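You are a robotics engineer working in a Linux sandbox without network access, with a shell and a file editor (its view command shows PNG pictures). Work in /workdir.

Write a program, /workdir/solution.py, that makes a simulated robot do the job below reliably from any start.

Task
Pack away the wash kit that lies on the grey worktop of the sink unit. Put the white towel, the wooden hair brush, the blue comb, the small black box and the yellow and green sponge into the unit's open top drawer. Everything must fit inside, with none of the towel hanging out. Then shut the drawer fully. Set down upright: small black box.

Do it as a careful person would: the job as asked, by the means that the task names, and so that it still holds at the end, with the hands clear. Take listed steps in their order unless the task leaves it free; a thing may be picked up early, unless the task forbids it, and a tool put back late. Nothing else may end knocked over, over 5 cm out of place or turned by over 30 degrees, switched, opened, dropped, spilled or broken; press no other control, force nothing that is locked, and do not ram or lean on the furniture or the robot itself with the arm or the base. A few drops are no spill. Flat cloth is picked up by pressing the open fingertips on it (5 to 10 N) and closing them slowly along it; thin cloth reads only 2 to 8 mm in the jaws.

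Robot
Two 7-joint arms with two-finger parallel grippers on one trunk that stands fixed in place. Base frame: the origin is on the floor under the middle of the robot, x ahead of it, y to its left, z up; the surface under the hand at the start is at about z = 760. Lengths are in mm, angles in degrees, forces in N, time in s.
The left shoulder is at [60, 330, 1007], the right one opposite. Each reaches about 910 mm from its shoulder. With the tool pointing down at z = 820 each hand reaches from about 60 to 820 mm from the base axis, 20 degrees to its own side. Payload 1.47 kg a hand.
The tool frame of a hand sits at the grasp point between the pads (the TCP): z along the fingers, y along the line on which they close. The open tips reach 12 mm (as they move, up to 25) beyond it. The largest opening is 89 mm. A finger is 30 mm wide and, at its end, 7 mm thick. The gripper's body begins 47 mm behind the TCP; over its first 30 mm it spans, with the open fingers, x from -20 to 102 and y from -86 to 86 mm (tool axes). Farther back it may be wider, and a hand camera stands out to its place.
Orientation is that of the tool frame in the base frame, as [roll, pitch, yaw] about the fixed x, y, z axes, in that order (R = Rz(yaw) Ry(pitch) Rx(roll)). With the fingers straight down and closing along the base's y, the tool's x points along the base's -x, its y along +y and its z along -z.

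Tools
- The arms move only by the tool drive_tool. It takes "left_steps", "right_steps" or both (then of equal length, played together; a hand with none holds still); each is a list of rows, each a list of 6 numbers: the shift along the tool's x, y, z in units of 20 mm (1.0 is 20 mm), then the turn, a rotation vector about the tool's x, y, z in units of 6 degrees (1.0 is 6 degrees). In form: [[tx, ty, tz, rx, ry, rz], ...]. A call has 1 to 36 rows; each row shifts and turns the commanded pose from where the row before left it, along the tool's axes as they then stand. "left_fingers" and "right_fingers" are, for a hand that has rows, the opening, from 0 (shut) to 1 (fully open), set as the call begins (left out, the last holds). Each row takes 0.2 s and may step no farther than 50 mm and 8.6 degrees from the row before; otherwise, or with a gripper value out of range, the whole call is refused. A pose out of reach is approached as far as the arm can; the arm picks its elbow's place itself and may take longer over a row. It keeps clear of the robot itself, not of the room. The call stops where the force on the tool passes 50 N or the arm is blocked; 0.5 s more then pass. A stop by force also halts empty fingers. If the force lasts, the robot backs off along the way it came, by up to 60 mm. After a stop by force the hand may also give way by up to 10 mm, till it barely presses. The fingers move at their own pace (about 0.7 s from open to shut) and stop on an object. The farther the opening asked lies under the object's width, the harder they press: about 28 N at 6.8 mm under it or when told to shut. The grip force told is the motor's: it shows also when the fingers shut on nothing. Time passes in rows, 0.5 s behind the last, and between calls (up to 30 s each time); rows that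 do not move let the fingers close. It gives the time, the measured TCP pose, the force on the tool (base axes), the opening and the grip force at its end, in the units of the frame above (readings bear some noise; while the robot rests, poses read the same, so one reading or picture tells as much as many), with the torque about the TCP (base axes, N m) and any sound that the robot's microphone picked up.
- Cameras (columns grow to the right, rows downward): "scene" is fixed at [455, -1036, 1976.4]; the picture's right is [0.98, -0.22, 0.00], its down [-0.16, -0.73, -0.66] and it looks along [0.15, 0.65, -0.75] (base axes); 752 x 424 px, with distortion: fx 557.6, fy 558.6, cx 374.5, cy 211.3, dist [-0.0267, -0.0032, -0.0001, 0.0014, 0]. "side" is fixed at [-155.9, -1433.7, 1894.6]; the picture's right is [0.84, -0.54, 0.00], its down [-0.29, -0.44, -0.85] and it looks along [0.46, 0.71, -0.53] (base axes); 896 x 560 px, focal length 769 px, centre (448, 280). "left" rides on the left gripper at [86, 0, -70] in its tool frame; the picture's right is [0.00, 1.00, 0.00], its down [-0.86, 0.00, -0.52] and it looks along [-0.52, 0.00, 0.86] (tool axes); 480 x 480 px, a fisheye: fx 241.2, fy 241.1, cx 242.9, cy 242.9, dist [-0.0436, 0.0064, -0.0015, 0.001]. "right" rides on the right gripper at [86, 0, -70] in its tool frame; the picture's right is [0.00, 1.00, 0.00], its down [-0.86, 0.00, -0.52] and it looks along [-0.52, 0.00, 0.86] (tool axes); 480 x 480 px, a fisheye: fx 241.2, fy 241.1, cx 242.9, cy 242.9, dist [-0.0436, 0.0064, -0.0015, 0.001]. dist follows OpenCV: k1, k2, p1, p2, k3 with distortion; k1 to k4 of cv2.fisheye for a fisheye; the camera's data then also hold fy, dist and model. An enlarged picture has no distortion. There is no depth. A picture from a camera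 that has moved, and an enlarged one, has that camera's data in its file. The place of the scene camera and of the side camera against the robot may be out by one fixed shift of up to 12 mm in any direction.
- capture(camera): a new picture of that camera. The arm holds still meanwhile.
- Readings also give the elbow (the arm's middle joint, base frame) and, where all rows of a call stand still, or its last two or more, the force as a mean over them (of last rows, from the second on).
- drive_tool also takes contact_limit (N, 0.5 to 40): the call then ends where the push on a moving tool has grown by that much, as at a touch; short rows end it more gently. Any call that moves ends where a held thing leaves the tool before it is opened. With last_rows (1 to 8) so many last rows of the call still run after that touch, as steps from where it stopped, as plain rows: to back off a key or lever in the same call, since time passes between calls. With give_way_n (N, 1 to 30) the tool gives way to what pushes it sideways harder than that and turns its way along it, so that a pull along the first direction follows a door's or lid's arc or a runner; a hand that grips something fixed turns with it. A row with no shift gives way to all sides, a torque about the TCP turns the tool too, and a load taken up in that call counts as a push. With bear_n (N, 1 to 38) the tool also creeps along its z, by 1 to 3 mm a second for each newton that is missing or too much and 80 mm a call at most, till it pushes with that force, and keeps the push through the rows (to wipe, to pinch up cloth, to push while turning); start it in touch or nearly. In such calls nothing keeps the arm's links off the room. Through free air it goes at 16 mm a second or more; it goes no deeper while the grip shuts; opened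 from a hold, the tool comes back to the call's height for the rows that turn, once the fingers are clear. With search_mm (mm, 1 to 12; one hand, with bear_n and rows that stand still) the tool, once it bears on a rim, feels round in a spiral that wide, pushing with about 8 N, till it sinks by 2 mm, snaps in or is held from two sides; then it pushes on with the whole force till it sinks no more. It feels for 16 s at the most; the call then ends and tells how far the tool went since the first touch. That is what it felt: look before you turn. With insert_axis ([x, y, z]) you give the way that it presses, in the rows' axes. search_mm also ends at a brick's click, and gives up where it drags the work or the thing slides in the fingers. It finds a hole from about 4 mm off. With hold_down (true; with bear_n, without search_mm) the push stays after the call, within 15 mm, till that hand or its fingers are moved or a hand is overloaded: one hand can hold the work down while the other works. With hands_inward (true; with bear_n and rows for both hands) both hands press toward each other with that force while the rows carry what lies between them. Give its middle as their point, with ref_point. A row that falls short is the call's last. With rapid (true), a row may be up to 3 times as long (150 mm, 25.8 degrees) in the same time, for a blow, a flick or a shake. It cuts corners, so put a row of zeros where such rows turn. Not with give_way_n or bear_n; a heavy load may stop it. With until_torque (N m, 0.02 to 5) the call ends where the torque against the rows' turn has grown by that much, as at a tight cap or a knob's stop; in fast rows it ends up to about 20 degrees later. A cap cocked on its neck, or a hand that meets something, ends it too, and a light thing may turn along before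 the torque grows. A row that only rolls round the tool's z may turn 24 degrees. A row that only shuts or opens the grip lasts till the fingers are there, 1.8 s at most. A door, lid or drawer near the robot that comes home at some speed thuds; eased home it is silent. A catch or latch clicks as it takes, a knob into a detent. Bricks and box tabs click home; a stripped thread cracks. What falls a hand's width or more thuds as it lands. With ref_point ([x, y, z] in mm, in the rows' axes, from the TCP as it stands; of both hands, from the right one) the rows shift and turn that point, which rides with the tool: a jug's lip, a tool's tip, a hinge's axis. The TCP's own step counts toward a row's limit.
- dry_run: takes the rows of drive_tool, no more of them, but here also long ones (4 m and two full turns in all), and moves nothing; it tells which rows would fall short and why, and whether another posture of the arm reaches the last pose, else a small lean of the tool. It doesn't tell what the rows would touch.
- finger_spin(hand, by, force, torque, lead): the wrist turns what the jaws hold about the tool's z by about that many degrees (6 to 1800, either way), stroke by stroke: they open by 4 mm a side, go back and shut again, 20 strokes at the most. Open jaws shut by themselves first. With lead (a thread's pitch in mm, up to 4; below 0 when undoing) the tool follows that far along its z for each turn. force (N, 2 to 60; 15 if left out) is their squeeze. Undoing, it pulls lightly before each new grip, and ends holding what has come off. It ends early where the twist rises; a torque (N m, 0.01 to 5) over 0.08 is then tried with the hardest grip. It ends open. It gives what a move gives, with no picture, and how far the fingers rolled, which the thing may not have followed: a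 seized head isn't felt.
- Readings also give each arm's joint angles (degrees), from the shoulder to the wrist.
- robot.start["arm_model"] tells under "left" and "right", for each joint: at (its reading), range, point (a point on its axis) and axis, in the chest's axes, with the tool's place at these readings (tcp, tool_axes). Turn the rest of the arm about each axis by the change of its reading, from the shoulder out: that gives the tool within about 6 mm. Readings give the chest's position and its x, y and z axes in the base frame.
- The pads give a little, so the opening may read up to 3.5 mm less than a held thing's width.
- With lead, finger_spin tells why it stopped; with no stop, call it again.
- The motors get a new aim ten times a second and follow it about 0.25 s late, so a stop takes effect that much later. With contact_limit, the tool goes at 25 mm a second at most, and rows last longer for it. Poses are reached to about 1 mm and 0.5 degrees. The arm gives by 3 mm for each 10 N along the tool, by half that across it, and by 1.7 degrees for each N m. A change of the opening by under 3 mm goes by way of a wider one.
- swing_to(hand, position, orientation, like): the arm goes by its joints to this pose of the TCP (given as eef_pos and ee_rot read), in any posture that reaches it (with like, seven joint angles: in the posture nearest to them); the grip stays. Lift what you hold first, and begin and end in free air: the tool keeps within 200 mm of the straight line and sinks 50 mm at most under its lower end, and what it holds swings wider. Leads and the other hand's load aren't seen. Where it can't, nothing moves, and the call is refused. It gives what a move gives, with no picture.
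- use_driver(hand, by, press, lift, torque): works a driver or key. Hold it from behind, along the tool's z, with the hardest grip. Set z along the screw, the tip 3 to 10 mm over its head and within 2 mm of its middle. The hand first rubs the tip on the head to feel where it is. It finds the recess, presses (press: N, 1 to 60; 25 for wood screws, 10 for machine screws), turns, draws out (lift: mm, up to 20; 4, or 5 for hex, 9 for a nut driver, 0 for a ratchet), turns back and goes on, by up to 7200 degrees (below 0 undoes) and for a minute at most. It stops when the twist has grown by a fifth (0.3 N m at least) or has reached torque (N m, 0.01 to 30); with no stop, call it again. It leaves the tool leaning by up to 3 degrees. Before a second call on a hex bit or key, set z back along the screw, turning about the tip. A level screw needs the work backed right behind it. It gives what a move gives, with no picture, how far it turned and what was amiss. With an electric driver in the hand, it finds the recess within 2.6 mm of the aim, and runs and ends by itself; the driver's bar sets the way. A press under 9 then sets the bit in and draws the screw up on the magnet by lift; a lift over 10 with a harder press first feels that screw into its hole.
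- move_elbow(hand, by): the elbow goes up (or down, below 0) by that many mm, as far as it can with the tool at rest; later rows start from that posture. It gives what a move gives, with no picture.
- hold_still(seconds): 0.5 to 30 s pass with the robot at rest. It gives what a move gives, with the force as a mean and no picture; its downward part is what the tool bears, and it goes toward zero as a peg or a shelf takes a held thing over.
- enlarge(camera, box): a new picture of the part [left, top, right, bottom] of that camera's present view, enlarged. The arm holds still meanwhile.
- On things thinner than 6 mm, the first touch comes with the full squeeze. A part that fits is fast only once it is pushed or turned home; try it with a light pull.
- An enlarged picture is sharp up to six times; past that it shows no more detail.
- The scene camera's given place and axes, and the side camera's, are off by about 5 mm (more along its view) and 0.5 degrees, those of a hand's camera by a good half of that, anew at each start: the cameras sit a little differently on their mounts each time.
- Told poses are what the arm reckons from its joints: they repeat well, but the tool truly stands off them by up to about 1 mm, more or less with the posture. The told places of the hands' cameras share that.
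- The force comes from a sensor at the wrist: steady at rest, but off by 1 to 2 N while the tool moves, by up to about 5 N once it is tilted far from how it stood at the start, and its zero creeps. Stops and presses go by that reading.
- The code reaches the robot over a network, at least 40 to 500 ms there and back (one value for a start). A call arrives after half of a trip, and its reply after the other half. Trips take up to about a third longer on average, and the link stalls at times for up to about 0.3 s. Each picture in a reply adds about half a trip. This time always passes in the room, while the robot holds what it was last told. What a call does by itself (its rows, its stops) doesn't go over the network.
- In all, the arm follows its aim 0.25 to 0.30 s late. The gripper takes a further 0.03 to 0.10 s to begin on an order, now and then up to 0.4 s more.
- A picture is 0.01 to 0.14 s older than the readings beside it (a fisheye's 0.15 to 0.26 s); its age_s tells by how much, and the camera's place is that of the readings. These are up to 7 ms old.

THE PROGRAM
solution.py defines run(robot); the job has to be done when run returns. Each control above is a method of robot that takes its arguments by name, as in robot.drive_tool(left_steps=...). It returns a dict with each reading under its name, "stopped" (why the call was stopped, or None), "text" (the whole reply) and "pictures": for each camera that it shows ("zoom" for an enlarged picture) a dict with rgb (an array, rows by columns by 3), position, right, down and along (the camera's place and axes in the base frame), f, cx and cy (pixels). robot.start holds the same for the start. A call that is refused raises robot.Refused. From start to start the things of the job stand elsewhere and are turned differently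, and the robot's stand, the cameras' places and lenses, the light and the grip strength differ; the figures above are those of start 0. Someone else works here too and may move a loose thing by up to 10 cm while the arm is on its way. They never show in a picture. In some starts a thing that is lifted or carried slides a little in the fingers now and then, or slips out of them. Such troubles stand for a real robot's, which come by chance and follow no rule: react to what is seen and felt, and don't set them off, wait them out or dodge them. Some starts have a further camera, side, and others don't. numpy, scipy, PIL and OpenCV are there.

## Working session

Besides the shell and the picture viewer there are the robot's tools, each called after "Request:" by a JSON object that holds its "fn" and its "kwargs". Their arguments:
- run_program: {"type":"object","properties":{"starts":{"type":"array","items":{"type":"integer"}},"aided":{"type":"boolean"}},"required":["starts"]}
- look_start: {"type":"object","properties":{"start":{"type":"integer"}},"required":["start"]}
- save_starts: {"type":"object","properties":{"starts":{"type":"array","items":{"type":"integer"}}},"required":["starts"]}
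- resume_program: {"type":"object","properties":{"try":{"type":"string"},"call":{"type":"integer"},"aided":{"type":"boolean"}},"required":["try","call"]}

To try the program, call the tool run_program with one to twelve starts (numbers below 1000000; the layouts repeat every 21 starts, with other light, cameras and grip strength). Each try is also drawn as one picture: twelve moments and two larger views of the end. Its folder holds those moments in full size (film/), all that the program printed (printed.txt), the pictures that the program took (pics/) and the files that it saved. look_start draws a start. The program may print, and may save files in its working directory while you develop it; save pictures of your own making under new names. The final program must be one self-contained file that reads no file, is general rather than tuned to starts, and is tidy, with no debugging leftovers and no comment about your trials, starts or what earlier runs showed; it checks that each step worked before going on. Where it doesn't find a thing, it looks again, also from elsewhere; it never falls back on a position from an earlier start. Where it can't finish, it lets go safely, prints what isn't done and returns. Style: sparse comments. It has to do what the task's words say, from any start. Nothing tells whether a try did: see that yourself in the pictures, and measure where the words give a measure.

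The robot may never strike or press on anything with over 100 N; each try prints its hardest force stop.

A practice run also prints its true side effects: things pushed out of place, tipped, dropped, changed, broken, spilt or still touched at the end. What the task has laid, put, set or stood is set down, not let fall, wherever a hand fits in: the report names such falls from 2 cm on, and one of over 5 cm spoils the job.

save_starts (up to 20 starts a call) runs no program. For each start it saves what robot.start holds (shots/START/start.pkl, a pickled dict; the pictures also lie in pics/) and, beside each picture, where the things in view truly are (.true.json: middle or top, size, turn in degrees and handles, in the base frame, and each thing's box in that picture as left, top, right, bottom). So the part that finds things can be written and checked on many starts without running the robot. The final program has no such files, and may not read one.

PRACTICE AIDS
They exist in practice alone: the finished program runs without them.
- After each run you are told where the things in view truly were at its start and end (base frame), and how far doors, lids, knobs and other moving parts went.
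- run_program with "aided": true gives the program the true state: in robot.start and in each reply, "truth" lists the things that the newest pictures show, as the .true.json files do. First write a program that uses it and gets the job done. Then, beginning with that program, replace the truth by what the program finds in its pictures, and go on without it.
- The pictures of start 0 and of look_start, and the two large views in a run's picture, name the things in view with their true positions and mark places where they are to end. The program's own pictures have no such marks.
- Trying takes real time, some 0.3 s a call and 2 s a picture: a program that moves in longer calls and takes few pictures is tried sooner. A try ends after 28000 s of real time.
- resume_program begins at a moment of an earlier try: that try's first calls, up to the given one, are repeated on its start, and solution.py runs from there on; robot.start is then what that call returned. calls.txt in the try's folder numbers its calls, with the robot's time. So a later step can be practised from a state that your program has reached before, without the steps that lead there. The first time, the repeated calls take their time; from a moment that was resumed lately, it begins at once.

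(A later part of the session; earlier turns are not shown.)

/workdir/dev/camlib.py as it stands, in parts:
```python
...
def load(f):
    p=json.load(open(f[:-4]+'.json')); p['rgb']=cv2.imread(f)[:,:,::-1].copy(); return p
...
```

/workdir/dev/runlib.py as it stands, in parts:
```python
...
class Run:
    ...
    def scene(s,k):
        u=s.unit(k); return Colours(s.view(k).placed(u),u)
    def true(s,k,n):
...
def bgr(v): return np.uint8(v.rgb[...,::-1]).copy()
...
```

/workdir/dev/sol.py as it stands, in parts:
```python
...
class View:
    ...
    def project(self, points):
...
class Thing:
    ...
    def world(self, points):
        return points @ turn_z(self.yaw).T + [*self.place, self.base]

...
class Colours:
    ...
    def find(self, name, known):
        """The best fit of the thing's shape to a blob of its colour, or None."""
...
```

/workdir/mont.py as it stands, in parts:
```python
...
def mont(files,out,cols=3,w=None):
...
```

Request:
{"fn": "run_program", "kwargs": {"starts": [117,118,119,120,121,122,123,124,125,129,131,150]}}

```text
start 117: the program ran to its end; ended at 425 s after 216 calls; force stops 0; side effects: none; picture: runs/026_start117/film.png
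truly, at the start (base frame, mm): white neck towel middle [874.0, -497.0, 913.0], its own corners [[707.0, -394.0, 920.0], [699.0, -569.0, 913.0], [1031.0, -585.0, 920.0], [1039.0, -411.0, 913.0]], 100% lying open; top wash unit drawer inside top [541.0, -380.0, 760.0], turned -90.0 degrees; wooden hair brush middle [644.0, -456.0, 928.0], turned 85.0 degrees; comb middle [719.0, -235.0, 912.0], turned -15.0 degrees; sponge middle [669.0, -125.0, 926.0]; small black box middle [883.0, -330.0, 930.0], turned 169.0 degrees; top wash unit drawer middle [476.0, -380.0, 780.0], slid to 350.0 (shut 0.0, open 475.0)
truly, at the end (base frame, mm): white neck towel middle [921.0, -399.0, 777.0], its own corners [[852.0, -327.0, 773.0], [860.0, -494.0, 762.0], [962.0, -453.0, 765.0], [880.0, -347.0, 781.0]], 37% lying open; wooden hair brush middle [735.0, -431.0, 778.0], turned 88.0 degrees; comb middle [806.0, -430.0, 761.0], turned 90.0 degrees; sponge middle [815.0, -285.0, 776.0]; small black box middle [737.0, -277.0, 779.0], turned -90.0 degrees; top wash unit drawer middle [826.0, -380.0, 780.0], slid to -0.0 (shut 0.0, open 475.0); second wash unit drawer middle [826.0, -380.0, 636.0], slid to 0.0 (shut 0.0, open 475.0)
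truly, parts that move: top wash unit drawer slides from 0 (shut) to 475 (open) mm: 350 at the start, -0 to 350 on the way, -0 at the end; second wash unit drawer slides from 0 (shut) to 475 (open) mm: 0 at the start, 0 to 0 on the way, 0 at the end; third wash unit drawer slides from 0 (shut) to 475 (open) mm: 0 at the start, 0 to 0 on the way, 0 at the end
The wash kit is packed and the drawer is shut.

start 118: the program ran to its end; ended at 403 s after 210 calls; force stops 0; side effects: none; picture: runs/026_start118/film.png
truly, at the start (base frame, mm): white neck towel middle [924.0, -496.0, 913.0], its own corners [[757.0, -394.0, 920.0], [749.0, -569.0, 913.0], [1082.0, -584.0, 920.0], [1089.0, -410.0, 913.0]], 100% lying open; top wash unit drawer inside top [591.0, -380.0, 760.0], turned -90.0 degrees; wooden hair brush middle [688.0, -346.0, 928.0], turned 88.0 degrees; comb middle [819.0, -198.0, 912.0], turned -9.0 degrees; sponge middle [730.0, -71.0, 926.0]; small black box middle [872.0, -366.0, 930.0], turned -140.0 degrees; top wash unit drawer middle [527.0, -380.0, 780.0], slid to 350.0 (shut 0.0, open 475.0)
truly, at the end (base frame, mm): white neck towel middle [965.0, -391.0, 782.0], its own corners [[874.0, -340.0, 762.0], [892.0, -436.0, 762.0], [956.0, -457.0, 764.0], [965.0, -329.0, 762.0]], 28% lying open; wooden hair brush middle [795.0, -427.0, 778.0], turned 89.0 degrees; comb middle [873.0, -433.0, 764.0], turned 91.0 degrees; sponge middle [863.0, -286.0, 776.0]; small black box middle [786.0, -283.0, 779.0], turned 90.0 degrees; top wash unit drawer middle [877.0, -380.0, 780.0], slid to -0.0 (shut 0.0, open 475.0); second wash unit drawer middle [877.0, -380.0, 636.0], slid to 0.0 (shut 0.0, open 475.0)
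truly, parts that move: top wash unit drawer slides from 0 (shut) to 475 (open) mm: 350 at the start, -0 to 350 on the way, -0 at the end; second wash unit drawer slides from 0 (shut) to 475 (open) mm: 0 at the start, 0 to 0 on the way, 0 at the end; third wash unit drawer slides from 0 (shut) to 475 (open) mm: 0 at the start, 0 to 0 on the way, 0 at the end
The wash kit is packed and the drawer is shut.

start 119: the program ran to its end; ended at 369 s after 216 calls; force stops 0; side effects: none; picture: runs/026_start119/film.png
truly, at the start (base frame, mm): white neck towel middle [898.0, 196.0, 913.0], its own corners [[708.0, 151.0, 920.0], [826.0, 22.0, 913.0], [1072.0, 246.0, 920.0], [954.0, 374.0, 913.0]], 100% lying open; top wash unit drawer inside top [581.0, 43.0, 760.0], turned -45.0 degrees; wooden hair brush middle [709.0, 303.0, 928.0], turned 135.0 degrees; comb middle [576.0, 236.0, 912.0], turned 30.0 degrees; sponge middle [450.0, 301.0, 926.0]; small black box middle [510.0, 445.0, 930.0], turned -100.0 degrees; top wash unit drawer middle [535.0, -2.0, 780.0], slid to 350.0 (shut 0.0, open 475.0)
truly, at the end (base frame, mm): white neck towel middle [639.0, 88.0, 780.0], its own corners [[520.0, 97.0, 762.0], [608.0, -5.0, 762.0], [691.0, 113.0, 762.0], [603.0, 44.0, 762.0]], 29% lying open; top wash unit drawer inside top [581.0, 43.0, 760.0], turned -45.0 degrees; wooden hair brush middle [485.0, -48.0, 781.0], turned 172.0 degrees; comb middle [576.0, -36.0, 761.0], turned -39.0 degrees; sponge middle [461.0, 57.0, 776.0]; small black box middle [404.0, 5.0, 779.0], turned 135.0 degrees; top wash unit drawer middle [535.0, -2.0, 780.0], slid to 350.0 (shut 0.0, open 475.0)
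truly, parts that move: top wash unit drawer slides from 0 (shut) to 475 (open) mm: 350 at the start, 350 to 350 on the way, 350 at the end; second wash unit drawer slides from 0 (shut) to 475 (open) mm: 0 at the start, 0 to 0 on the way, 0 at the end; third wash unit drawer slides from 0 (shut) to 475 (open) mm: 0 at the start, 0 to 0 on the way, 0 at the end; tap lever turns from 0 (shut) to 40 (open) degrees: -0 at the start, -0 to -0 on the way, -0 at the end; tap spout turns from 0 (shut) to 60 (open) degrees: 0 at the start, 0 to 0 on the way, 0 at the end
Not done: the hair brush is not packed; the drawer is not shut

start 120: the program ran to its end; ended at 331 s after 169 calls; force stops 0; side effects: none; picture: runs/026_start120/film.png
truly, at the start (base frame, mm): white neck towel middle [898.0, 196.0, 913.0], its own corners [[708.0, 151.0, 920.0], [826.0, 22.0, 913.0], [1072.0, 246.0, 920.0], [954.0, 374.0, 913.0]], 100% lying open; top wash unit drawer inside top [581.0, 43.0, 760.0], turned -45.0 degrees; wooden hair brush middle [745.0, 370.0, 928.0], turned -124.0 degrees; comb middle [648.0, 96.0, 912.0], turned 111.0 degrees; sponge middle [509.0, 412.0, 926.0]; small black box middle [694.0, 241.0, 930.0], turned 124.0 degrees; top wash unit drawer middle [535.0, -2.0, 780.0], slid to 350.0 (shut 0.0, open 475.0)
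truly, at the end (base frame, mm): white neck towel middle [867.0, 352.0, 781.0], its own corners [[782.0, 309.0, 763.0], [886.0, 317.0, 762.0], [886.0, 408.0, 763.0], [865.0, 315.0, 762.0]], 27% lying open; wooden hair brush middle [746.0, 141.0, 778.0], turned 107.0 degrees; comb middle [781.0, 228.0, 761.0], turned 134.0 degrees; sponge middle [702.0, 306.0, 778.0]; small black box middle [648.0, 252.0, 779.0], turned 45.0 degrees; top wash unit drawer middle [783.0, 245.0, 780.0], slid to -0.0 (shut 0.0, open 475.0); second wash unit drawer middle [783.0, 245.0, 636.0], slid to 0.0 (shut 0.0, open 475.0)
truly, parts that move: top wash unit drawer slides from 0 (shut) to 475 (open) mm: 350 at the start, -0 to 350 on the way, -0 at the end; second wash unit drawer slides from 0 (shut) to 475 (open) mm: 0 at the start, 0 to 0 on the way, 0 at the end; third wash unit drawer slides from 0 (shut) to 475 (open) mm: 0 at the start, 0 to 0 on the way, 0 at the end; right wash unit sink cupboard door turns from 0 (shut) to 94 (open) degrees: 0 at the start, 0 to 0 on the way, 0 at the end
The wash kit is packed and the drawer is shut.

start 121: the program ran to its end; ended at 313 s after 167 calls; force stops 0; side effects: none; picture: runs/026_start121/film.png
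truly, at the start (base frame, mm): white neck towel middle [898.0, 196.0, 913.0], its own corners [[708.0, 151.0, 920.0], [826.0, 22.0, 913.0], [1072.0, 246.0, 920.0], [954.0, 374.0, 913.0]], 100% lying open; top wash unit drawer inside top [581.0, 43.0, 760.0], turned -45.0 degrees; wooden hair brush middle [764.0, 342.0, 928.0], turned 171.0 degrees; comb middle [656.0, 86.0, 912.0], turned -33.0 degrees; sponge middle [439.0, 316.0, 926.0]; small black box middle [633.0, 261.0, 930.0], turned -38.0 degrees; top wash unit drawer middle [535.0, -2.0, 780.0], slid to 350.0 (shut 0.0, open 475.0)
truly, at the end (base frame, mm): white neck towel middle [890.0, 330.0, 780.0], its own corners [[765.0, 320.0, 762.0], [878.0, 262.0, 762.0], [945.0, 350.0, 763.0], [845.0, 312.0, 762.0]], 30% lying open; wooden hair brush middle [744.0, 139.0, 778.0], turned 103.0 degrees; comb middle [789.0, 232.0, 761.0], turned -44.0 degrees; sponge middle [704.0, 303.0, 778.0]; small black box middle [647.0, 251.0, 779.0], turned -45.0 degrees; top wash unit drawer middle [783.0, 245.0, 780.0], slid to 0.0 (shut 0.0, open 475.0); second wash unit drawer middle [783.0, 245.0, 636.0], slid to 0.0 (shut 0.0, open 475.0)
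truly, parts that move: top wash unit drawer slides from 0 (shut) to 475 (open) mm: 350 at the start, -0 to 350 on the way, 0 at the end; second wash unit drawer slides from 0 (shut) to 475 (open) mm: 0 at the start, 0 to 0 on the way, 0 at the end; third wash unit drawer slides from 0 (shut) to 475 (open) mm: 0 at the start, 0 to 0 on the way, 0 at the end; right wash unit sink cupboard door turns from 0 (shut) to 94 (open) degrees: 0 at the start, 0 to 0 on the way, 0 at the end
The wash kit is packed and the drawer is shut.

start 122: the program ran to its end; ended at 386 s after 214 calls; force stops 0; side effects: none; picture: runs/026_start122/film.png
truly, at the start (base frame, mm): white neck towel middle [898.0, 196.0, 913.0], its own corners [[708.0, 151.0, 920.0], [826.0, 22.0, 913.0], [1072.0, 246.0, 920.0], [954.0, 374.0, 913.0]], 100% lying open; top wash unit drawer inside top [581.0, 43.0, 760.0], turned -45.0 degrees; wooden hair brush middle [732.0, 262.0, 928.0], turned 53.0 degrees; comb middle [591.0, 294.0, 912.0], turned -138.0 degrees; sponge middle [549.0, 441.0, 926.0]; small black box middle [783.0, 440.0, 930.0], turned 78.0 degrees; top wash unit drawer middle [535.0, -2.0, 780.0], slid to 350.0 (shut 0.0, open 475.0)
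truly, at the end (base frame, mm): white neck towel middle [895.0, 318.0, 778.0], its own corners [[779.0, 363.0, 777.0], [866.0, 273.0, 771.0], [950.0, 321.0, 762.0], [840.0, 318.0, 762.0]], 33% lying open; wooden hair brush middle [746.0, 136.0, 778.0], turned -75.0 degrees; comb middle [818.0, 208.0, 761.0], turned 135.0 degrees; sponge middle [706.0, 306.0, 776.0]; small black box middle [648.0, 252.0, 779.0], turned 45.0 degrees; top wash unit drawer middle [782.0, 245.0, 780.0], slid to 0.0 (shut 0.0, open 475.0); second wash unit drawer middle [782.0, 245.0, 636.0], slid to 0.0 (shut 0.0, open 475.0)
truly, parts that move: top wash unit drawer slides from 0 (shut) to 475 (open) mm: 350 at the start, -0 to 350 on the way, 0 at the end; second wash unit drawer slides from 0 (shut) to 475 (open) mm: 0 at the start, 0 to 0 on the way, 0 at the end; third wash unit drawer slides from 0 (shut) to 475 (open) mm: 0 at the start, 0 to 0 on the way, 0 at the end; tap lever turns from 0 (shut) to 40 (open) degrees: -0 at the start, -0 to -0 on the way, -0 at the end; tap spout turns from 0 (shut) to 60 (open) degrees: 0 at the start, 0 to 0 on the way, 0 at the end; right wash unit sink cupboard door turns from 0 (shut) to 94 (open) degrees: 0 at the start, 0 to 0 on the way, 0 at the end
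The wash kit is packed and the drawer is shut.

start 123: the program ran to its end; ended at 351 s after 197 calls; force stops 0; side effects: papers box tipped; picture: runs/026_start123/film.png
truly, at the start (base frame, mm): white neck towel middle [898.0, 196.0, 913.0], its own corners [[708.0, 151.0, 920.0], [826.0, 22.0, 913.0], [1072.0, 246.0, 920.0], [954.0, 374.0, 913.0]], 100% lying open; top wash unit drawer inside top [581.0, 43.0, 760.0], turned -45.0 degrees; wooden hair brush middle [655.0, 219.0, 928.0], turned -103.0 degrees; comb middle [738.0, 420.0, 912.0], turned 39.0 degrees; sponge middle [484.0, 302.0, 926.0]; small black box middle [560.0, 341.0, 930.0], turned -13.0 degrees; top wash unit drawer middle [535.0, -2.0, 780.0], slid to 350.0 (shut 0.0, open 475.0)
truly, at the end (base frame, mm): 
truly, parts that move: top wash unit drawer slides from 0 (shut) to 475 (open) mm: 350 at the start, 15.4 to 350 on the way, 15.4 at the end; second wash unit drawer slides from 0 (shut) to 475 (open) mm: 0 at the start, 0 to 0 on the way, 0 at the end; third wash unit drawer slides from 0 (shut) to 475 (open) mm: 0 at the start, 0 to 0 on the way, 0 at the end; right wash unit sink cupboard door turns from 0 (shut) to 94 (open) degrees: 0 at the start, 0 to 0 on the way, 0 at the end
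The wash kit is packed and the drawer is shut.

start 124: the program ran to its end; ended at 416 s after 202 calls; force stops 0; side effects: none; picture: runs/026_start124/film.png
truly, at the start (base frame, mm): white neck towel middle [924.0, -497.0, 913.0], its own corners [[757.0, -394.0, 920.0], [749.0, -569.0, 913.0], [1081.0, -585.0, 920.0], [1089.0, -411.0, 913.0]], 100% lying open; top wash unit drawer inside top [591.0, -380.0, 760.0], turned -90.0 degrees; wooden hair brush middle [774.0, -330.0, 928.0], turned 180.0 degrees; comb middle [713.0, -240.0, 912.0], turned 180.0 degrees; sponge middle [702.0, -113.0, 926.0]; small black box middle [827.0, -94.0, 930.0], turned -10.0 degrees; top wash unit drawer middle [526.0, -380.0, 780.0], slid to 350.0 (shut 0.0, open 475.0)
truly, at the end (base frame, mm): white neck towel middle [964.0, -377.0, 783.0], its own corners [[906.0, -343.0, 773.0], [910.0, -436.0, 768.0], [978.0, -439.0, 763.0], [927.0, -312.0, 762.0]], 24% lying open; wooden hair brush middle [786.0, -429.0, 778.0], turned 92.0 degrees; comb middle [864.0, -432.0, 761.0], turned -90.0 degrees; sponge middle [864.0, -286.0, 776.0]; small black box middle [786.0, -281.0, 779.0], turned -90.0 degrees; top wash unit drawer middle [876.0, -380.0, 780.0], slid to 0.0 (shut 0.0, open 475.0); second wash unit drawer middle [876.0, -380.0, 636.0], slid to 0.0 (shut 0.0, open 475.0)
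truly, parts that move: top wash unit drawer slides from 0 (shut) to 475 (open) mm: 350 at the start, -0 to 350 on the way, 0 at the end; second wash unit drawer slides from 0 (shut) to 475 (open) mm: 0 at the start, 0 to 0 on the way, 0 at the end; third wash unit drawer slides from 0 (shut) to 475 (open) mm: 0 at the start, 0 to 0 on the way, 0 at the end
The wash kit is packed and the drawer is shut.

start 125: the program ran to its end; ended at 463 s after 203 calls; force stops 0; side effects: none; picture: runs/026_start125/film.png
truly, at the start (base frame, mm): white neck towel middle [898.0, 196.0, 913.0], its own corners [[708.0, 151.0, 920.0], [826.0, 22.0, 913.0], [1072.0, 246.0, 920.0], [954.0, 374.0, 913.0]], 100% lying open; top wash unit drawer inside top [581.0, 43.0, 760.0], turned -45.0 degrees; wooden hair brush middle [732.0, 264.0, 928.0], turned -128.0 degrees; comb middle [554.0, 214.0, 912.0], turned -135.0 degrees; sponge middle [459.0, 315.0, 926.0]; small black box middle [525.0, 424.0, 930.0], turned 158.0 degrees; top wash unit drawer middle [535.0, -2.0, 780.0], slid to 350.0 (shut 0.0, open 475.0)
truly, at the end (base frame, mm): white neck towel middle [880.0, 337.0, 780.0], its own corners [[756.0, 322.0, 780.0], [874.0, 271.0, 769.0], [924.0, 381.0, 762.0], [829.0, 307.0, 762.0]], 33% lying open; wooden hair brush middle [748.0, 139.0, 778.0], turned 107.0 degrees; comb middle [813.0, 225.0, 761.0], turned 135.0 degrees; sponge middle [706.0, 304.0, 777.0]; small black box middle [648.0, 253.0, 779.0], turned 136.0 degrees; top wash unit drawer middle [783.0, 245.0, 780.0], slid to 0.0 (shut 0.0, open 475.0); second wash unit drawer middle [783.0, 245.0, 636.0], slid to 0.0 (shut 0.0, open 475.0)
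truly, parts that move: top wash unit drawer slides from 0 (shut) to 475 (open) mm: 350 at the start, -0 to 350 on the way, 0 at the end; second wash unit drawer slides from 0 (shut) to 475 (open) mm: 0 at the start, 0 to 0 on the way, 0 at the end; third wash unit drawer slides from 0 (shut) to 475 (open) mm: 0 at the start, 0 to 0 on the way, 0 at the end; tap lever turns from 0 (shut) to 40 (open) degrees: -0 at the start, -0 to -0 on the way, -0 at the end; tap spout turns from 0 (shut) to 60 (open) degrees: 0 at the start, 0 to 0 on the way, 0 at the end; right wash unit sink cupboard door turns from 0 (shut) to 94 (open) degrees: 0 at the start, 0 to 0 on the way, 0 at the end
The wash kit is packed and the drawer is shut.

start 129: the program ran to its end; ended at 339 s after 167 calls; force stops 0; side effects: none; picture: runs/026_start129/film.png
truly, at the start (base frame, mm): white neck towel middle [597.0, 924.0, 913.0], its own corners [[494.0, 757.0, 920.0], [669.0, 749.0, 913.0], [684.0, 1081.0, 920.0], [511.0, 1089.0, 913.0]], 100% lying open; top wash unit drawer inside top [480.0, 591.0, 760.0], turned 0.0 degrees; wooden hair brush middle [421.0, 841.0, 928.0], turned 77.0 degrees; comb middle [295.0, 888.0, 912.0], turned 93.0 degrees; sponge middle [189.0, 807.0, 926.0]; small black box middle [209.0, 682.0, 930.0], turned 58.0 degrees; top wash unit drawer middle [480.0, 527.0, 780.0], slid to 350.0 (shut 0.0, open 475.0)
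truly, at the end (base frame, mm): white neck towel middle [500.0, 1008.0, 781.0], its own corners [[454.0, 927.0, 763.0], [525.0, 974.0, 763.0], [546.0, 1029.0, 762.0], [418.0, 1021.0, 762.0]], 29% lying open; wooden hair brush middle [533.0, 785.0, 778.0], turned 2.0 degrees; comb middle [530.0, 865.0, 761.0], turned 0.0 degrees; sponge middle [383.0, 866.0, 776.0]; small black box middle [379.0, 787.0, 779.0], turned 0.0 degrees; top wash unit drawer middle [480.0, 877.0, 780.0], slid to -0.0 (shut 0.0, open 475.0); second wash unit drawer middle [480.0, 877.0, 636.0], slid to 0.0 (shut 0.0, open 475.0)
truly, parts that move: top wash unit drawer slides from 0 (shut) to 475 (open) mm: 350 at the start, -0 to 350 on the way, -0 at the end; second wash unit drawer slides from 0 (shut) to 475 (open) mm: 0 at the start, 0 to 0 on the way, 0 at the end; third wash unit drawer slides from 0 (shut) to 475 (open) mm: 0 at the start, 0 to 0 on the way, 0 at the end
The wash kit is packed and the drawer is shut.

start 131: the program ran to its end; ended at 314 s after 166 calls; force stops 0; side effects: none; picture: runs/026_start131/film.png
truly, at the start (base frame, mm): white neck towel middle [898.0, 196.0, 913.0], its own corners [[708.0, 151.0, 920.0], [826.0, 22.0, 913.0], [1072.0, 246.0, 920.0], [954.0, 374.0, 913.0]], 100% lying open; top wash unit drawer inside top [581.0, 43.0, 760.0], turned -45.0 degrees; wooden hair brush middle [727.0, 25.0, 928.0], turned 139.0 degrees; comb middle [732.0, 324.0, 912.0], turned 173.0 degrees; sponge middle [475.0, 380.0, 927.0]; small black box middle [638.0, 219.0, 930.0], turned -112.0 degrees; top wash unit drawer middle [535.0, -2.0, 780.0], slid to 350.0 (shut 0.0, open 475.0); measuring jug middle [716.0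, 547.0, 982.0], turned -135.0 degrees
truly, at the end (base frame, mm): white neck towel middle [875.0, 345.0, 779.0], its own corners [[771.0, 291.0, 761.0], [875.0, 245.0, 762.0], [907.0, 379.0, 762.0], [846.0, 305.0, 762.0]], 30% lying open; wooden hair brush middle [746.0, 140.0, 778.0], turned 103.0 degrees; comb middle [813.0, 230.0, 764.0], turned 133.0 degrees; sponge middle [706.0, 305.0, 778.0]; small black box middle [649.0, 252.0, 779.0], turned -135.0 degrees; top wash unit drawer middle [782.0, 245.0, 780.0], slid to -0.0 (shut 0.0, open 475.0); second wash unit drawer middle [782.0, 245.0, 636.0], slid to 0.0 (shut 0.0, open 475.0)
truly, parts that move: top wash unit drawer slides from 0 (shut) to 475 (open) mm: 350 at the start, -0 to 350 on the way, -0 at the end; second wash unit drawer slides from 0 (shut) to 475 (open) mm: 0 at the start, 0 to 0 on the way, 0 at the end; third wash unit drawer slides from 0 (shut) to 475 (open) mm: 0 at the start, 0 to 0 on the way, 0 at the end; right wash unit sink cupboard door turns from 0 (shut) to 94 (open) degrees: 0 at the start, 0 to 0 on the way, 0 at the end
The wash kit is packed and the drawer is shut.

start 150: the program ran to its end; ended at 320 s after 174 calls; force stops 0; side effects: papers box tipped; picture: runs/026_start150/film.png
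truly, at the start (base frame, mm): white neck towel middle [596.0, 924.0, 913.0], its own corners [[494.0, 757.0, 920.0], [669.0, 749.0, 913.0], [684.0, 1082.0, 920.0], [510.0, 1089.0, 913.0]], 100% lying open; top wash unit drawer inside top [480.0, 591.0, 760.0], turned 0.0 degrees; wooden hair brush middle [420.0, 842.0, 928.0], turned 77.0 degrees; comb middle [295.0, 888.0, 912.0], turned 93.0 degrees; sponge middle [189.0, 807.0, 926.0]; small black box middle [209.0, 682.0, 930.0], turned 58.0 degrees; top wash unit drawer middle [480.0, 527.0, 780.0], slid to 350.0 (shut 0.0, open 475.0)
truly, at the end (base frame, mm): white neck towel middle [479.0, 1009.0, 780.0], its own corners [[452.0, 910.0, 767.0], [530.0, 974.0, 762.0], [501.0, 1050.0, 763.0], [417.0, 970.0, 762.0]], 30% lying open; wooden hair brush middle [532.0, 784.0, 778.0], turned 2.0 degrees; comb middle [532.0, 864.0, 761.0], turned 0.0 degrees; sponge middle [385.0, 875.0, 776.0]; small black box middle [440.0, 813.0, 779.0], turned -166.0 degrees; top wash unit drawer middle [480.0, 877.0, 780.0], slid to 0.0 (shut 0.0, open 475.0); second wash unit drawer middle [480.0, 877.0, 636.0], slid to 0.0 (shut 0.0, open 475.0)
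truly, parts that move: top wash unit drawer slides from 0 (shut) to 475 (open) mm: 350 at the start, -0 to 350 on the way, 0 at the end; second wash unit drawer slides from 0 (shut) to 475 (open) mm: 0 at the start, 0 to 0 on the way, 0 at the end; third wash unit drawer slides from 0 (shut) to 475 (open) mm: 0 at the start, 0 to 0 on the way, 0 at the end
The wash kit is packed and the drawer is shut.
```

```bash
cd /workdir/dev; ./L 26.119 220 | sed -n 14,200p
```

```text
 78.7 towel carried (-70 0.7 813 0.2 35 0.1) 60 (-0.4 -0.4 1.4) None
 85.4 towel left 0.0
 88.4 heap 19 ((-184 -70) (23 68)) False
 98.6 lower 0.0 (0.0 0.1 0.1) 56 
103.7 tucked (-35 20 790 0.1 50 0.1) (-0.2 -0.2 0.2) None
109.9 heap 14 ((-55 -82) (50 83)) False
113.9 seen#10 brush(238 138 93) e1.9 | comb(95 141 165) e1.8 | box(197 334 122) e3.7
116.6 elbow (21 38 -38 57 22 91 -52) (16 36 -29 58 16 90 -50)
117.9 move brush (239 128 941 -87 0.0 0.0) 75 12 (-190 -14 791 -90 0.0 0.0) 5
127.0 grip brush (0.1 0.2 0.4 0.1 -0.0 -0.1) 50 28 (0.1 -0.1 2.4)
134.3 carried (-190 -13 908 -90 -0.3 0.0) 0.0 23 (-0.3 0.0 0.0) stopped in row 24 (left hand): the held thing left the tool; the commanded pose is now the measured one
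137.8 seen#12 comb(95 143 166) e4.2
142.5 seen#13 comb(96 142 166) e3.0
146.9 seen#14 comb(97 145 162) e4.8
151.3 seen#15 
155.0 seen#16 
158.4 seen#17 comb(96 141 -15) e2.7 | box(196 334 125) e1.2 | sponge(53 274 26) e1.9
163.1 seen#18 
165.6 elbow (53 23 -48 88 42 55 -52) (43 20 -34 89 35 52 -49)
168.0 seen#19 comb(96 139 166) e3.6
172.7 seen#20 comb(96 140 165) e1.7 | box(196 332 125) e1.7
175.8 elbow (57 13 -52 95 11 76 33) (57 13 -52 95 10 76 33)
177.1 move comb (96 140 934 -15 0.0 0.0) 66 12 (28 40 934 0.0 0.0 0.0) 4
185.9 lower -1.2 (-0.4 0.4 1.0) 66 stopped in row 8 (left hand): the force on the tool changed by as much
189.0 grip comb (-0.1 0.4 0.5 0.2 -0.1 0.0) 40 28 (0.0 0.0 0.3)
192.2 carried (28 40 946 -0.0 -0.1 0.1) 40 28 (0.0 0.0 0.1) None
194.5 lower 0.6 (0.3 0.1 0.6) 40 stopped in row 8 (left hand): the force on the tool changed by as much
197.6 seen#22 comb(28 39 -0.2) e1.8 | sponge(56 268 208) e3.7
201.1 seen#23 comb(27 38 180) e1.6
201.1 move comb (-24 39 920 -0.4 0.0 0.0) 66 26 (-112 -0.4 784 -90 0.0 0.0) 5
211.8 grip comb (0.8 -0.4 -0.2 0.5 -0.2 0.1) 40 28 (0.0 0.1 0.4)
217.3 carried (-111 -1.0 902 -90 0.1 -0.1) 40 28 (0.1 -0.1 0.2) None
224.6 lower 3.4 (0.4 0.3 0.1) 40 stopped in row 7 (left hand): the force on the tool changed by as much
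227.7 seen#25 comb(-95 -51 -84) e2.2
235.0 seen#26 box(196 334 125) e1.8 | sponge(54 274 25) e3.9
235.0 seen#27 box(197 334 125) e0.8
235.0 move box (197 334 941 35 0.0 0.0) 60 12 (-190 100 791 -90 0.0 0.0) 5
248.3 grip box (-1.0 -0.3 1.7 -0.1 -0.0 0.3) 34 28 (0.1 -0.0 0.4)
255.5 carried (-190 100 910 -90 -0.7 0.0) 34 28 (0.0 0.1 0.1) None
260.0 lower 35 (0.1 0.1 0.0) 34 stopped in row 19 (left hand): the force on the tool changed by as muc
264.3 lower 1.3 (0.0 0.0 0.8) 34 stopped in row 9 (left hand): the force on the tool changed by as much
267.4 seen#29 comb(-98 -52 93) e3.2 | box(-189 98 0.2) e1.9
267.4 seen#30 box(-189 98 1.0) e1.9
275.5 seen#31 sponge(53 274 27) e1.2
275.5 move sponge (53 274 936 27 0.0 0.0) 86 12 (-112 94 786 -90 0.0 0.0) 5
286.7 grip sponge (0.7 -0.8 2.7 -0.3 0.1 -0.2) 42 10 (-0.8 0.2 4.9)
292.6 carried (-112 95 904 -90 -0.1 0.1) 41 8.7 (0.1 0.2 0.3) None
299.9 lower 3.8 (0.1 0.4 1.8) 41 stopped in row 7 (left hand): the force on the tool changed by as much
303.2 seen#33 comb(-97 -52 94) e2.8 | box(-188 98 180) e1.6 | sponge(-112 93 90) e1.2
305.8 heap 14 ((-55 -79) (50 83)) False
305.8 seen#34 comb(-96 -52 95) e2.2 | box(-188 98 -0.6) e2.5 | sponge(-112 95 90) e1.7
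309.6 seen#35 
313.8 seen#36 comb(-94 -51 96) e2.8 | box(-190 98 0.9) e2.5 | sponge(-110 95 90) e1.6
318.2 seen#37 
322.2 seen#38 
326.1 seen#39 box(-162 33 48) e4.6
330.0 seen#40 
333.6 seen#41 comb(-93 -53 95) e2.5 | sponge(-111 95 89) e3.5
339.0 seen#42 
341.8 elbow (75 -17 -61 104 -23 55 15) (67 -14 -55 104 -17 54 11)
344.6 seen#43 comb(-95 -52 96) e2.8 | sponge(-111 94 90) e1.7
349.2 seen#44 
352.8 seen#45 
356.5 seen#46 
360.3 seen#47 
366.7 swing (138 -43 -100 89 -39 53 -6.4) True (33 -1.6 -7.2 80 -0.3 102 0.0)
369.1 seen#48 comb(-94 -52 96) e2.9 | sponge(-111 95 90) e3.1
```

```bash
cd /workdir/dev && ./L 26.123 220 | sed -n '/move comb/,$p'; tail -14 ../runs/026_start123/log.txt | cut -c1-200
```

```text
147.6 move comb (349 155 937 -6.4 10 0.0) 66 12 (34 40 937 0.0 10 0.0) 4
156.5 lower -1.7 (-0.6 -0.1 0.9) 66 stopped in row 9 (left hand): the force on the tool changed by as much
159.4 grip comb (-1.1 -0.3 -0.0 0.1 -0.1 -0.1) 40 28 (-0.8 0.1 0.5)
164.4 carried (33 41 948 -0.2 10 -0.1) 40 28 (-0.6 -0.1 0.3) None
166.5 lower 0.1 (-0.8 0.1 0.7) 40 stopped in row 8 (left hand): the force on the tool changed by as much
169.3 seen#15 comb(28 40 -0.2) e1.7 | box(161 224 33) e1.2 | sponge(80 249 92) e1.6
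172.4 seen#16 comb(28 40 180) e1.7 | sponge(80 249 91) e3.1
172.4 move comb (-24 40 920 -0.4 0.0 0.0) 66 26 (-103 0.0 784 -90 0.0 0.0) 5
182.8 grip comb (-0.2 1.0 -0.1 -0.0 0.1 0.1) 40 28 (-0.4 -0.4 2.8)
188.3 carried (-103 0.5 902 -90 -0.1 0.1) 40 28 (-0.1 -0.1 0.4) None
195.8 lower -0.5 (-0.4 0.4 0.8) 40 stopped in row 8 (left hand): the force on the tool changed by as much
198.8 seen#18 brush(-188 -4.8 94) e3.4 | comb(-102 -51 91) e2.5
204.4 seen#19 brush(-186 -2.4 92) e3.9 | box(161 224 33) e1.0 | sponge(80 250 92) e2.2
204.4 seen#20 box(160 224 32) e0.5 | sponge(81 250 91) e3.0
209.5 move box (160 224 941 -58 0.0 0.0) 60 12 (-191 100 791 -90 0.0 0.0) 5
218.3 grip box (0.8 -0.3 -0.4 -0.2 -0.1 -0.1) 34 28 (-0.3 -0.0 0.1)
223.9 carried (-174 101 952 -89 -0.0 0.0) 0.0 23 (-2.0 0.1 0.4) stopped in row 20 (left hand): the held thing left the tool; the commanded pose is now the measured one
227.2 seen#22 brush(-188 -0.2 91) e3.8 | comb(-99 -54 87) e3.8 | box(-70 38 12) e1.3 | sponge(75 246 93) e3.5
227.2 seen#23 box(-70 39 11) e1.8
232.7 seen#24 brush(-188 0.6 94) e2.9 | box(-71 39 12) e1.1
232.7 seen#25 box(-70 39 12) e0.9
232.7 move box (-70 39 791 -168 0.0 0.0) 56 52 (-191 100 791 -90 0.0 0.0) 4
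241.3 not confirmed
243.8 seen#27 brush(-188 0.2 93) e2.9 | box(-71 38 12) e1.1
243.8 seen#28 comb(-111 -58 87) e3.4 | box(-70 39 12) e0.9
243.8 move box (-70 39 791 -168 0.0 0.0) 56 52 (-191 100 791 -90 0.0 0.0) 4
254.4 grip box (2.0 0.3 0.1 0.3 -0.0 0.0) 30 27 (-0.2 0.2 0.2)
259.6 carried (-189 100 843 -90 0.1 0.0) 30 28 (-0.0 0.1 0.2) None
264.2 lower 1.4 (-0.4 0.2 0.8) 30 stopped in row 7 (left hand): the force on the tool changed by as much
267.1 seen#29 brush(-190 -1.5 269) e2.6 | comb(-104 -58 91) e3.3 | box(-189 97 90) e1.8
267.1 seen#30 box(-189 97 91) e1.4
272.8 seen#31 box(-188 98 90) e1.3 | sponge(79 249 92) e1.5
276.8 move sponge (79 249 936 -88 0.0 0.0) 86 12 (-113 94 786 -90 0.0 0.0) 5
285.2 grip sponge (0.4 -0.8 1.9 0.3 0.3 0.0) 41 11 (-1.0 1.4 4.7)
290.7 carried (-114 94 903 -90 -0.0 0.0) 40 9.1 (-0.4 0.4 0.2) None
297.9 lower 2.3 (-0.4 0.6 2.2) 41 stopped in row 7 (left hand): the force on the tool changed by as much
300.9 seen#33 brush(-183 -1.8 271) e3.4 | comb(-105 -59 91) e3.1 | box(-189 97 90) e1.2 | sponge(-114 93 90) e1.2
304.5 heap 38 ((-224 -151) (52 146)) False
304.5 seen#34 brush(-186 -1.4 92) e3.1 | comb(-105 -58 91) e2.1 | sponge(-114 97 90) e1.7
308.7 seen#35 
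312.5 seen#36 brush(-183 -1.3 91) e4.1 | comb(-102 -56 92) e3.5 | box(-189 98 90) e1.6 | sponge(-113 97 91) e1.6
319.4 push left (-328 0.0 858 -90 0.0 30) 253 (59 41 16 79 -38 80 41)
332.2 pushed (-76 0.6 857 -90 -0.0 30) (-4.1 -0.3 -0.4) None
332.2 pushed 996 (-4.1 -0.3 -0.4) None False
340.5 push left (-84 140 790 -30 75 0.0) 108 (55 27 7.0 142 -100 76 168)
345.9 pushed (0.1 141 788 -29 75 -0.4) (-3.8 -2.7 -0.7) None
349.3 pushed 0.0 (-3.4 -0.8 0.3) stopped in row 14 (left hand): the force True
327.2 drive 36 (-181 0.8 856 -90 -0.1 30) (-3.7 1.1 -0.4) (43 30 12 98 -40 65 31) (-206 379 1235) 
332.2 drive 22 (-76 0.6 857 -90 -0.0 30) (-4.1 -0.3 -0.4) (35 28 8.8 101 -42 58 22) (-176 386 1240) 
332.2 pushed (-76 0.6 857 -90 -0.0 30) (-4.1 -0.3 -0.4) None
332.2 pushed 996 (-4.1 -0.3 -0.4) None False
334.2 drive 7 (-185 0.5 856 -90 -0.1 30) (-1.2 0.1 -0.3) (44 30 12 98 -40 65 31) (-208 378 1234) 
335.0 drive 1 (-185 0.6 856 -90 -0.1 30) (-1.0 0.1 -0.3) (44 30 12 98 -40 65 31) (-208 378 1234) 
335.0 reach left (-114 140 790 -30 75 0.0) 2 (44 30 12 98 -40 65 31)
340.5 drive 18 (-115 141 788 -29 75 -0.5) (-1.5 -1.8 -0.6) (55 27 7.0 142 -100 76 168) (-240 395 1245) 
340.5 push left (-84 140 790 -30 75 0.0) 108 (55 27 7.0 142 -100 76 168)
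345.9 drive 24 (0.1 141 788 -29 75 -0.4) (-3.8 -2.7 -0.7) (46 26 -4.4 144 -120 68 172) (-201 395 1248) 
345.9 pushed (0.1 141 788 -29 75 -0.4) (-3.8 -2.7 -0.7) None
349.3 drive 21 (16 142 788 -30 75 -0.4) (-3.4 -0.8 0.3) (45 26 -5.6 144 -123 67 173) (-194 395 1248) 
349.3 pushed 0.0 (-3.4 -0.8 0.3) stopped in row 14 (left hand): the force True
351.3 drive 7 (-94 139 789 -29 75 -0.4) (-1.3 -1.7 -0.6) (54 26 4.9 143 -103 74 168) (-232 396 1246) 
```

```bash
cd /workdir/dev && ./L 26.150 220 | sed -n '/move box/,$p'
```

```text
207.4 move box (52 271 942 -32 -5.0 -0.0) 60 12 (-192 99 792 -90 -5.0 -0.0) 5
216.5 grip box (0.2 0.2 -1.0 0.2 0.2 0.3) 34 28 (0.3 -0.5 -0.4)
223.1 carried (-191 98 909 -90 -5.7 0.0) 0.0 21 (-0.1 -0.4 -0.2) stopped in row 23 (left hand): the held thing left the tool; the commanded pose is now the measured one
226.3 seen#22 brush(-193 -96 -90) e3.8 | comb(-115 -52 90) e3.6 | box(-165 41 13) e1.5
226.3 seen#23 comb(-116 -51 -91) e4.1 | box(-165 41 14) e1.7
226.3 no move box
236.4 seen#24 
239.7 seen#25 brush(-190 -91 268) e3.3 | comb(-113 -50 91) e3.2 | box(-166 41 14) e3.4
239.7 no move box
249.5 seen#26 sponge(179 292 147) e1.4
252.4 elbow (-43 9.3 -34 95 3.5 82 -21) (-43 9.2 -34 95 3.4 82 -21)
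253.6 move sponge (179 291 937 -33 -5.0 -0.0) 86 12 (-104 93 787 -90 -5.0 -0.0) 5
262.1 grip sponge (0.5 -0.6 2.0 0.1 0.3 0.0) 41 10 (0.0 -0.3 3.0)
268.1 carried (-103 93 905 -90 -4.9 0.0) 41 8.8 (0.3 0.0 -0.1) None
275.4 lower 2.3 (-0.1 -0.1 2.6) 41 stopped in row 7 (left hand): the force on the tool changed by as much
278.4 seen#28 comb(-117 -50 89) e3.3 | box(-165 41 13) e3.2 | sponge(-104 94 90) e1.4
281.4 heap 15 ((-72 -91) (48 89)) False
281.4 seen#29 brush(-192 -93 269) e2.5 | comb(-115 -51 90) e2.1 | box(-163 42 14) e3.7 | sponge(-104 97 91) e1.7
288.9 push left (-334 0.0 858 -30 30 0.0) 253 (-67 -17 87 142 -22 35 98)
301.7 pushed (-82 1.5 853 -30 30 0.0) (-4.0 -0.8 0.0) None
301.7 pushed 994 (-4.0 -0.8 0.0) None False
306.9 elbow (-78 -13 70 149 -34 20 84) (-67 -8.3 58 148 -45 23 92)
309.1 push left (-84 -140 825 -30 75 0.0) 107 (-40 40 42 124 -124 82 146)
314.6 pushed (0.3 -140 824 -31 75 0.8) (-3.9 0.2 -2.2) None
317.9 pushed 0.0 (-3.9 1.3 -0.4) stopped in row 14 (left hand): the force True
```

```bash
cd /workdir/dev && python3 runlib.py 26.119 3 12 14 18 25 29 34
```

```text
(no output)
```

View /workdir/pics/m.png

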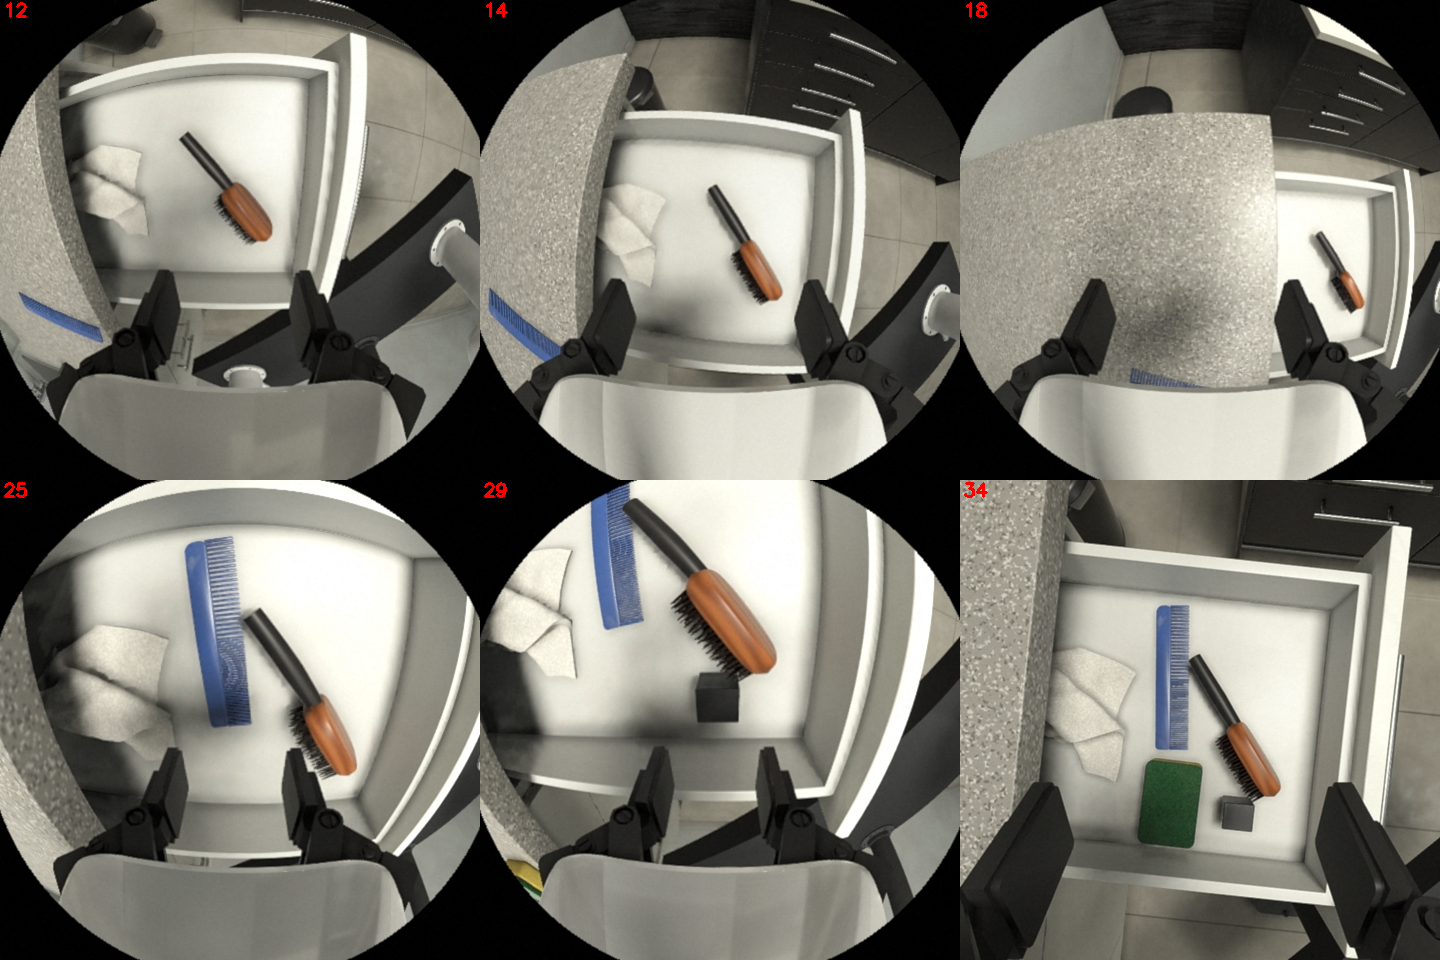

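View /workdir/runs/026_start123/film.png

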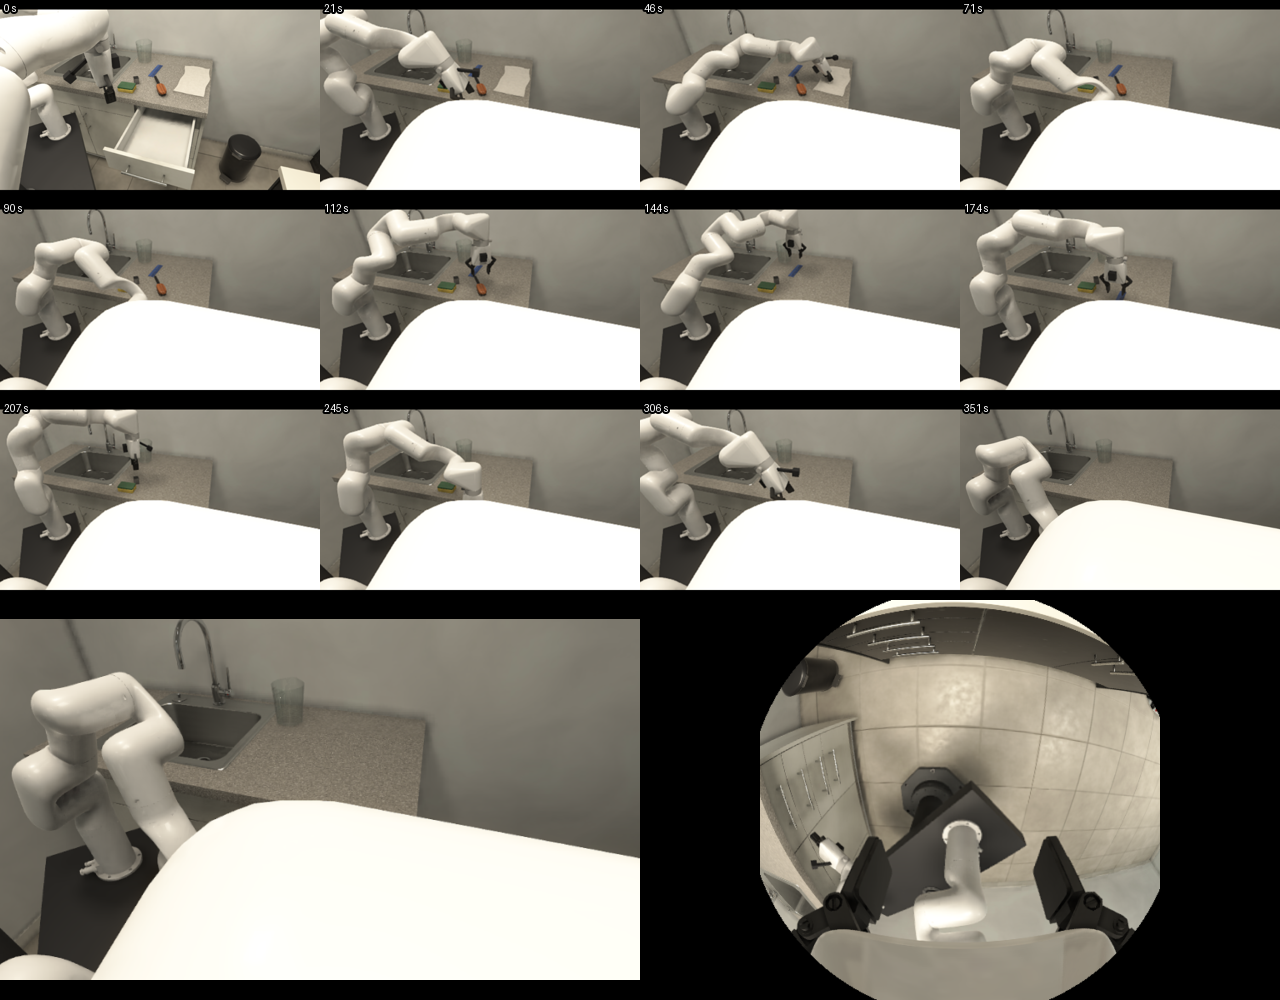

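```bash
cd /workdir/dev && cat > /tmp/t.py <<'E'
from runlib import *
ims=[]
for n,ks in (('26.123',(20,21,23,25,26,28,30)),('26.150',(20,21,23)),('26.120',()),):
    R=Run(n)
    for k in ks:
        S=R.scene(k); v=S.view
        b=S.find('box',{})
        if not b: print(n,k,'none'); continue
        c=v.project(b.world(np.array([0,0,20.]))); r=int(np.linalg.norm(v.project(b.world(np.array([0,0,20.]))+v.axes[0]*40)-c))
        im=cv2.getRectSubPix(bgr(v),(2*r,2*r),tuple(map(float,c))); im=cv2.resize(im,(360,360),interpolation=cv2.INTER_CUBIC)
        im=np.uint8(np.clip((im/255.)**0.7*400,0,255)); cv2.putText(im,f'{n} {k}',(3,16),0,.6,(0,0,255),2); ims.append(im)
mont(ims,'/workdir/pics/m.png',4)
E
PYTHONPATH=.:$PYTHONPATH python3 /tmp/t.py; python3 - <<'E'
import json
t=json.load(open('/workdir/shots/5/pics/000_left.true.json'))
print([x for x in t if 'box' in x['name']])
E
```

```text
26.123 25 none
26.150 23 noneTraceback (most recent call last):
  File "<stdin>", line 3, in <module>
TypeError: string indices must be integers, not 'str'
```

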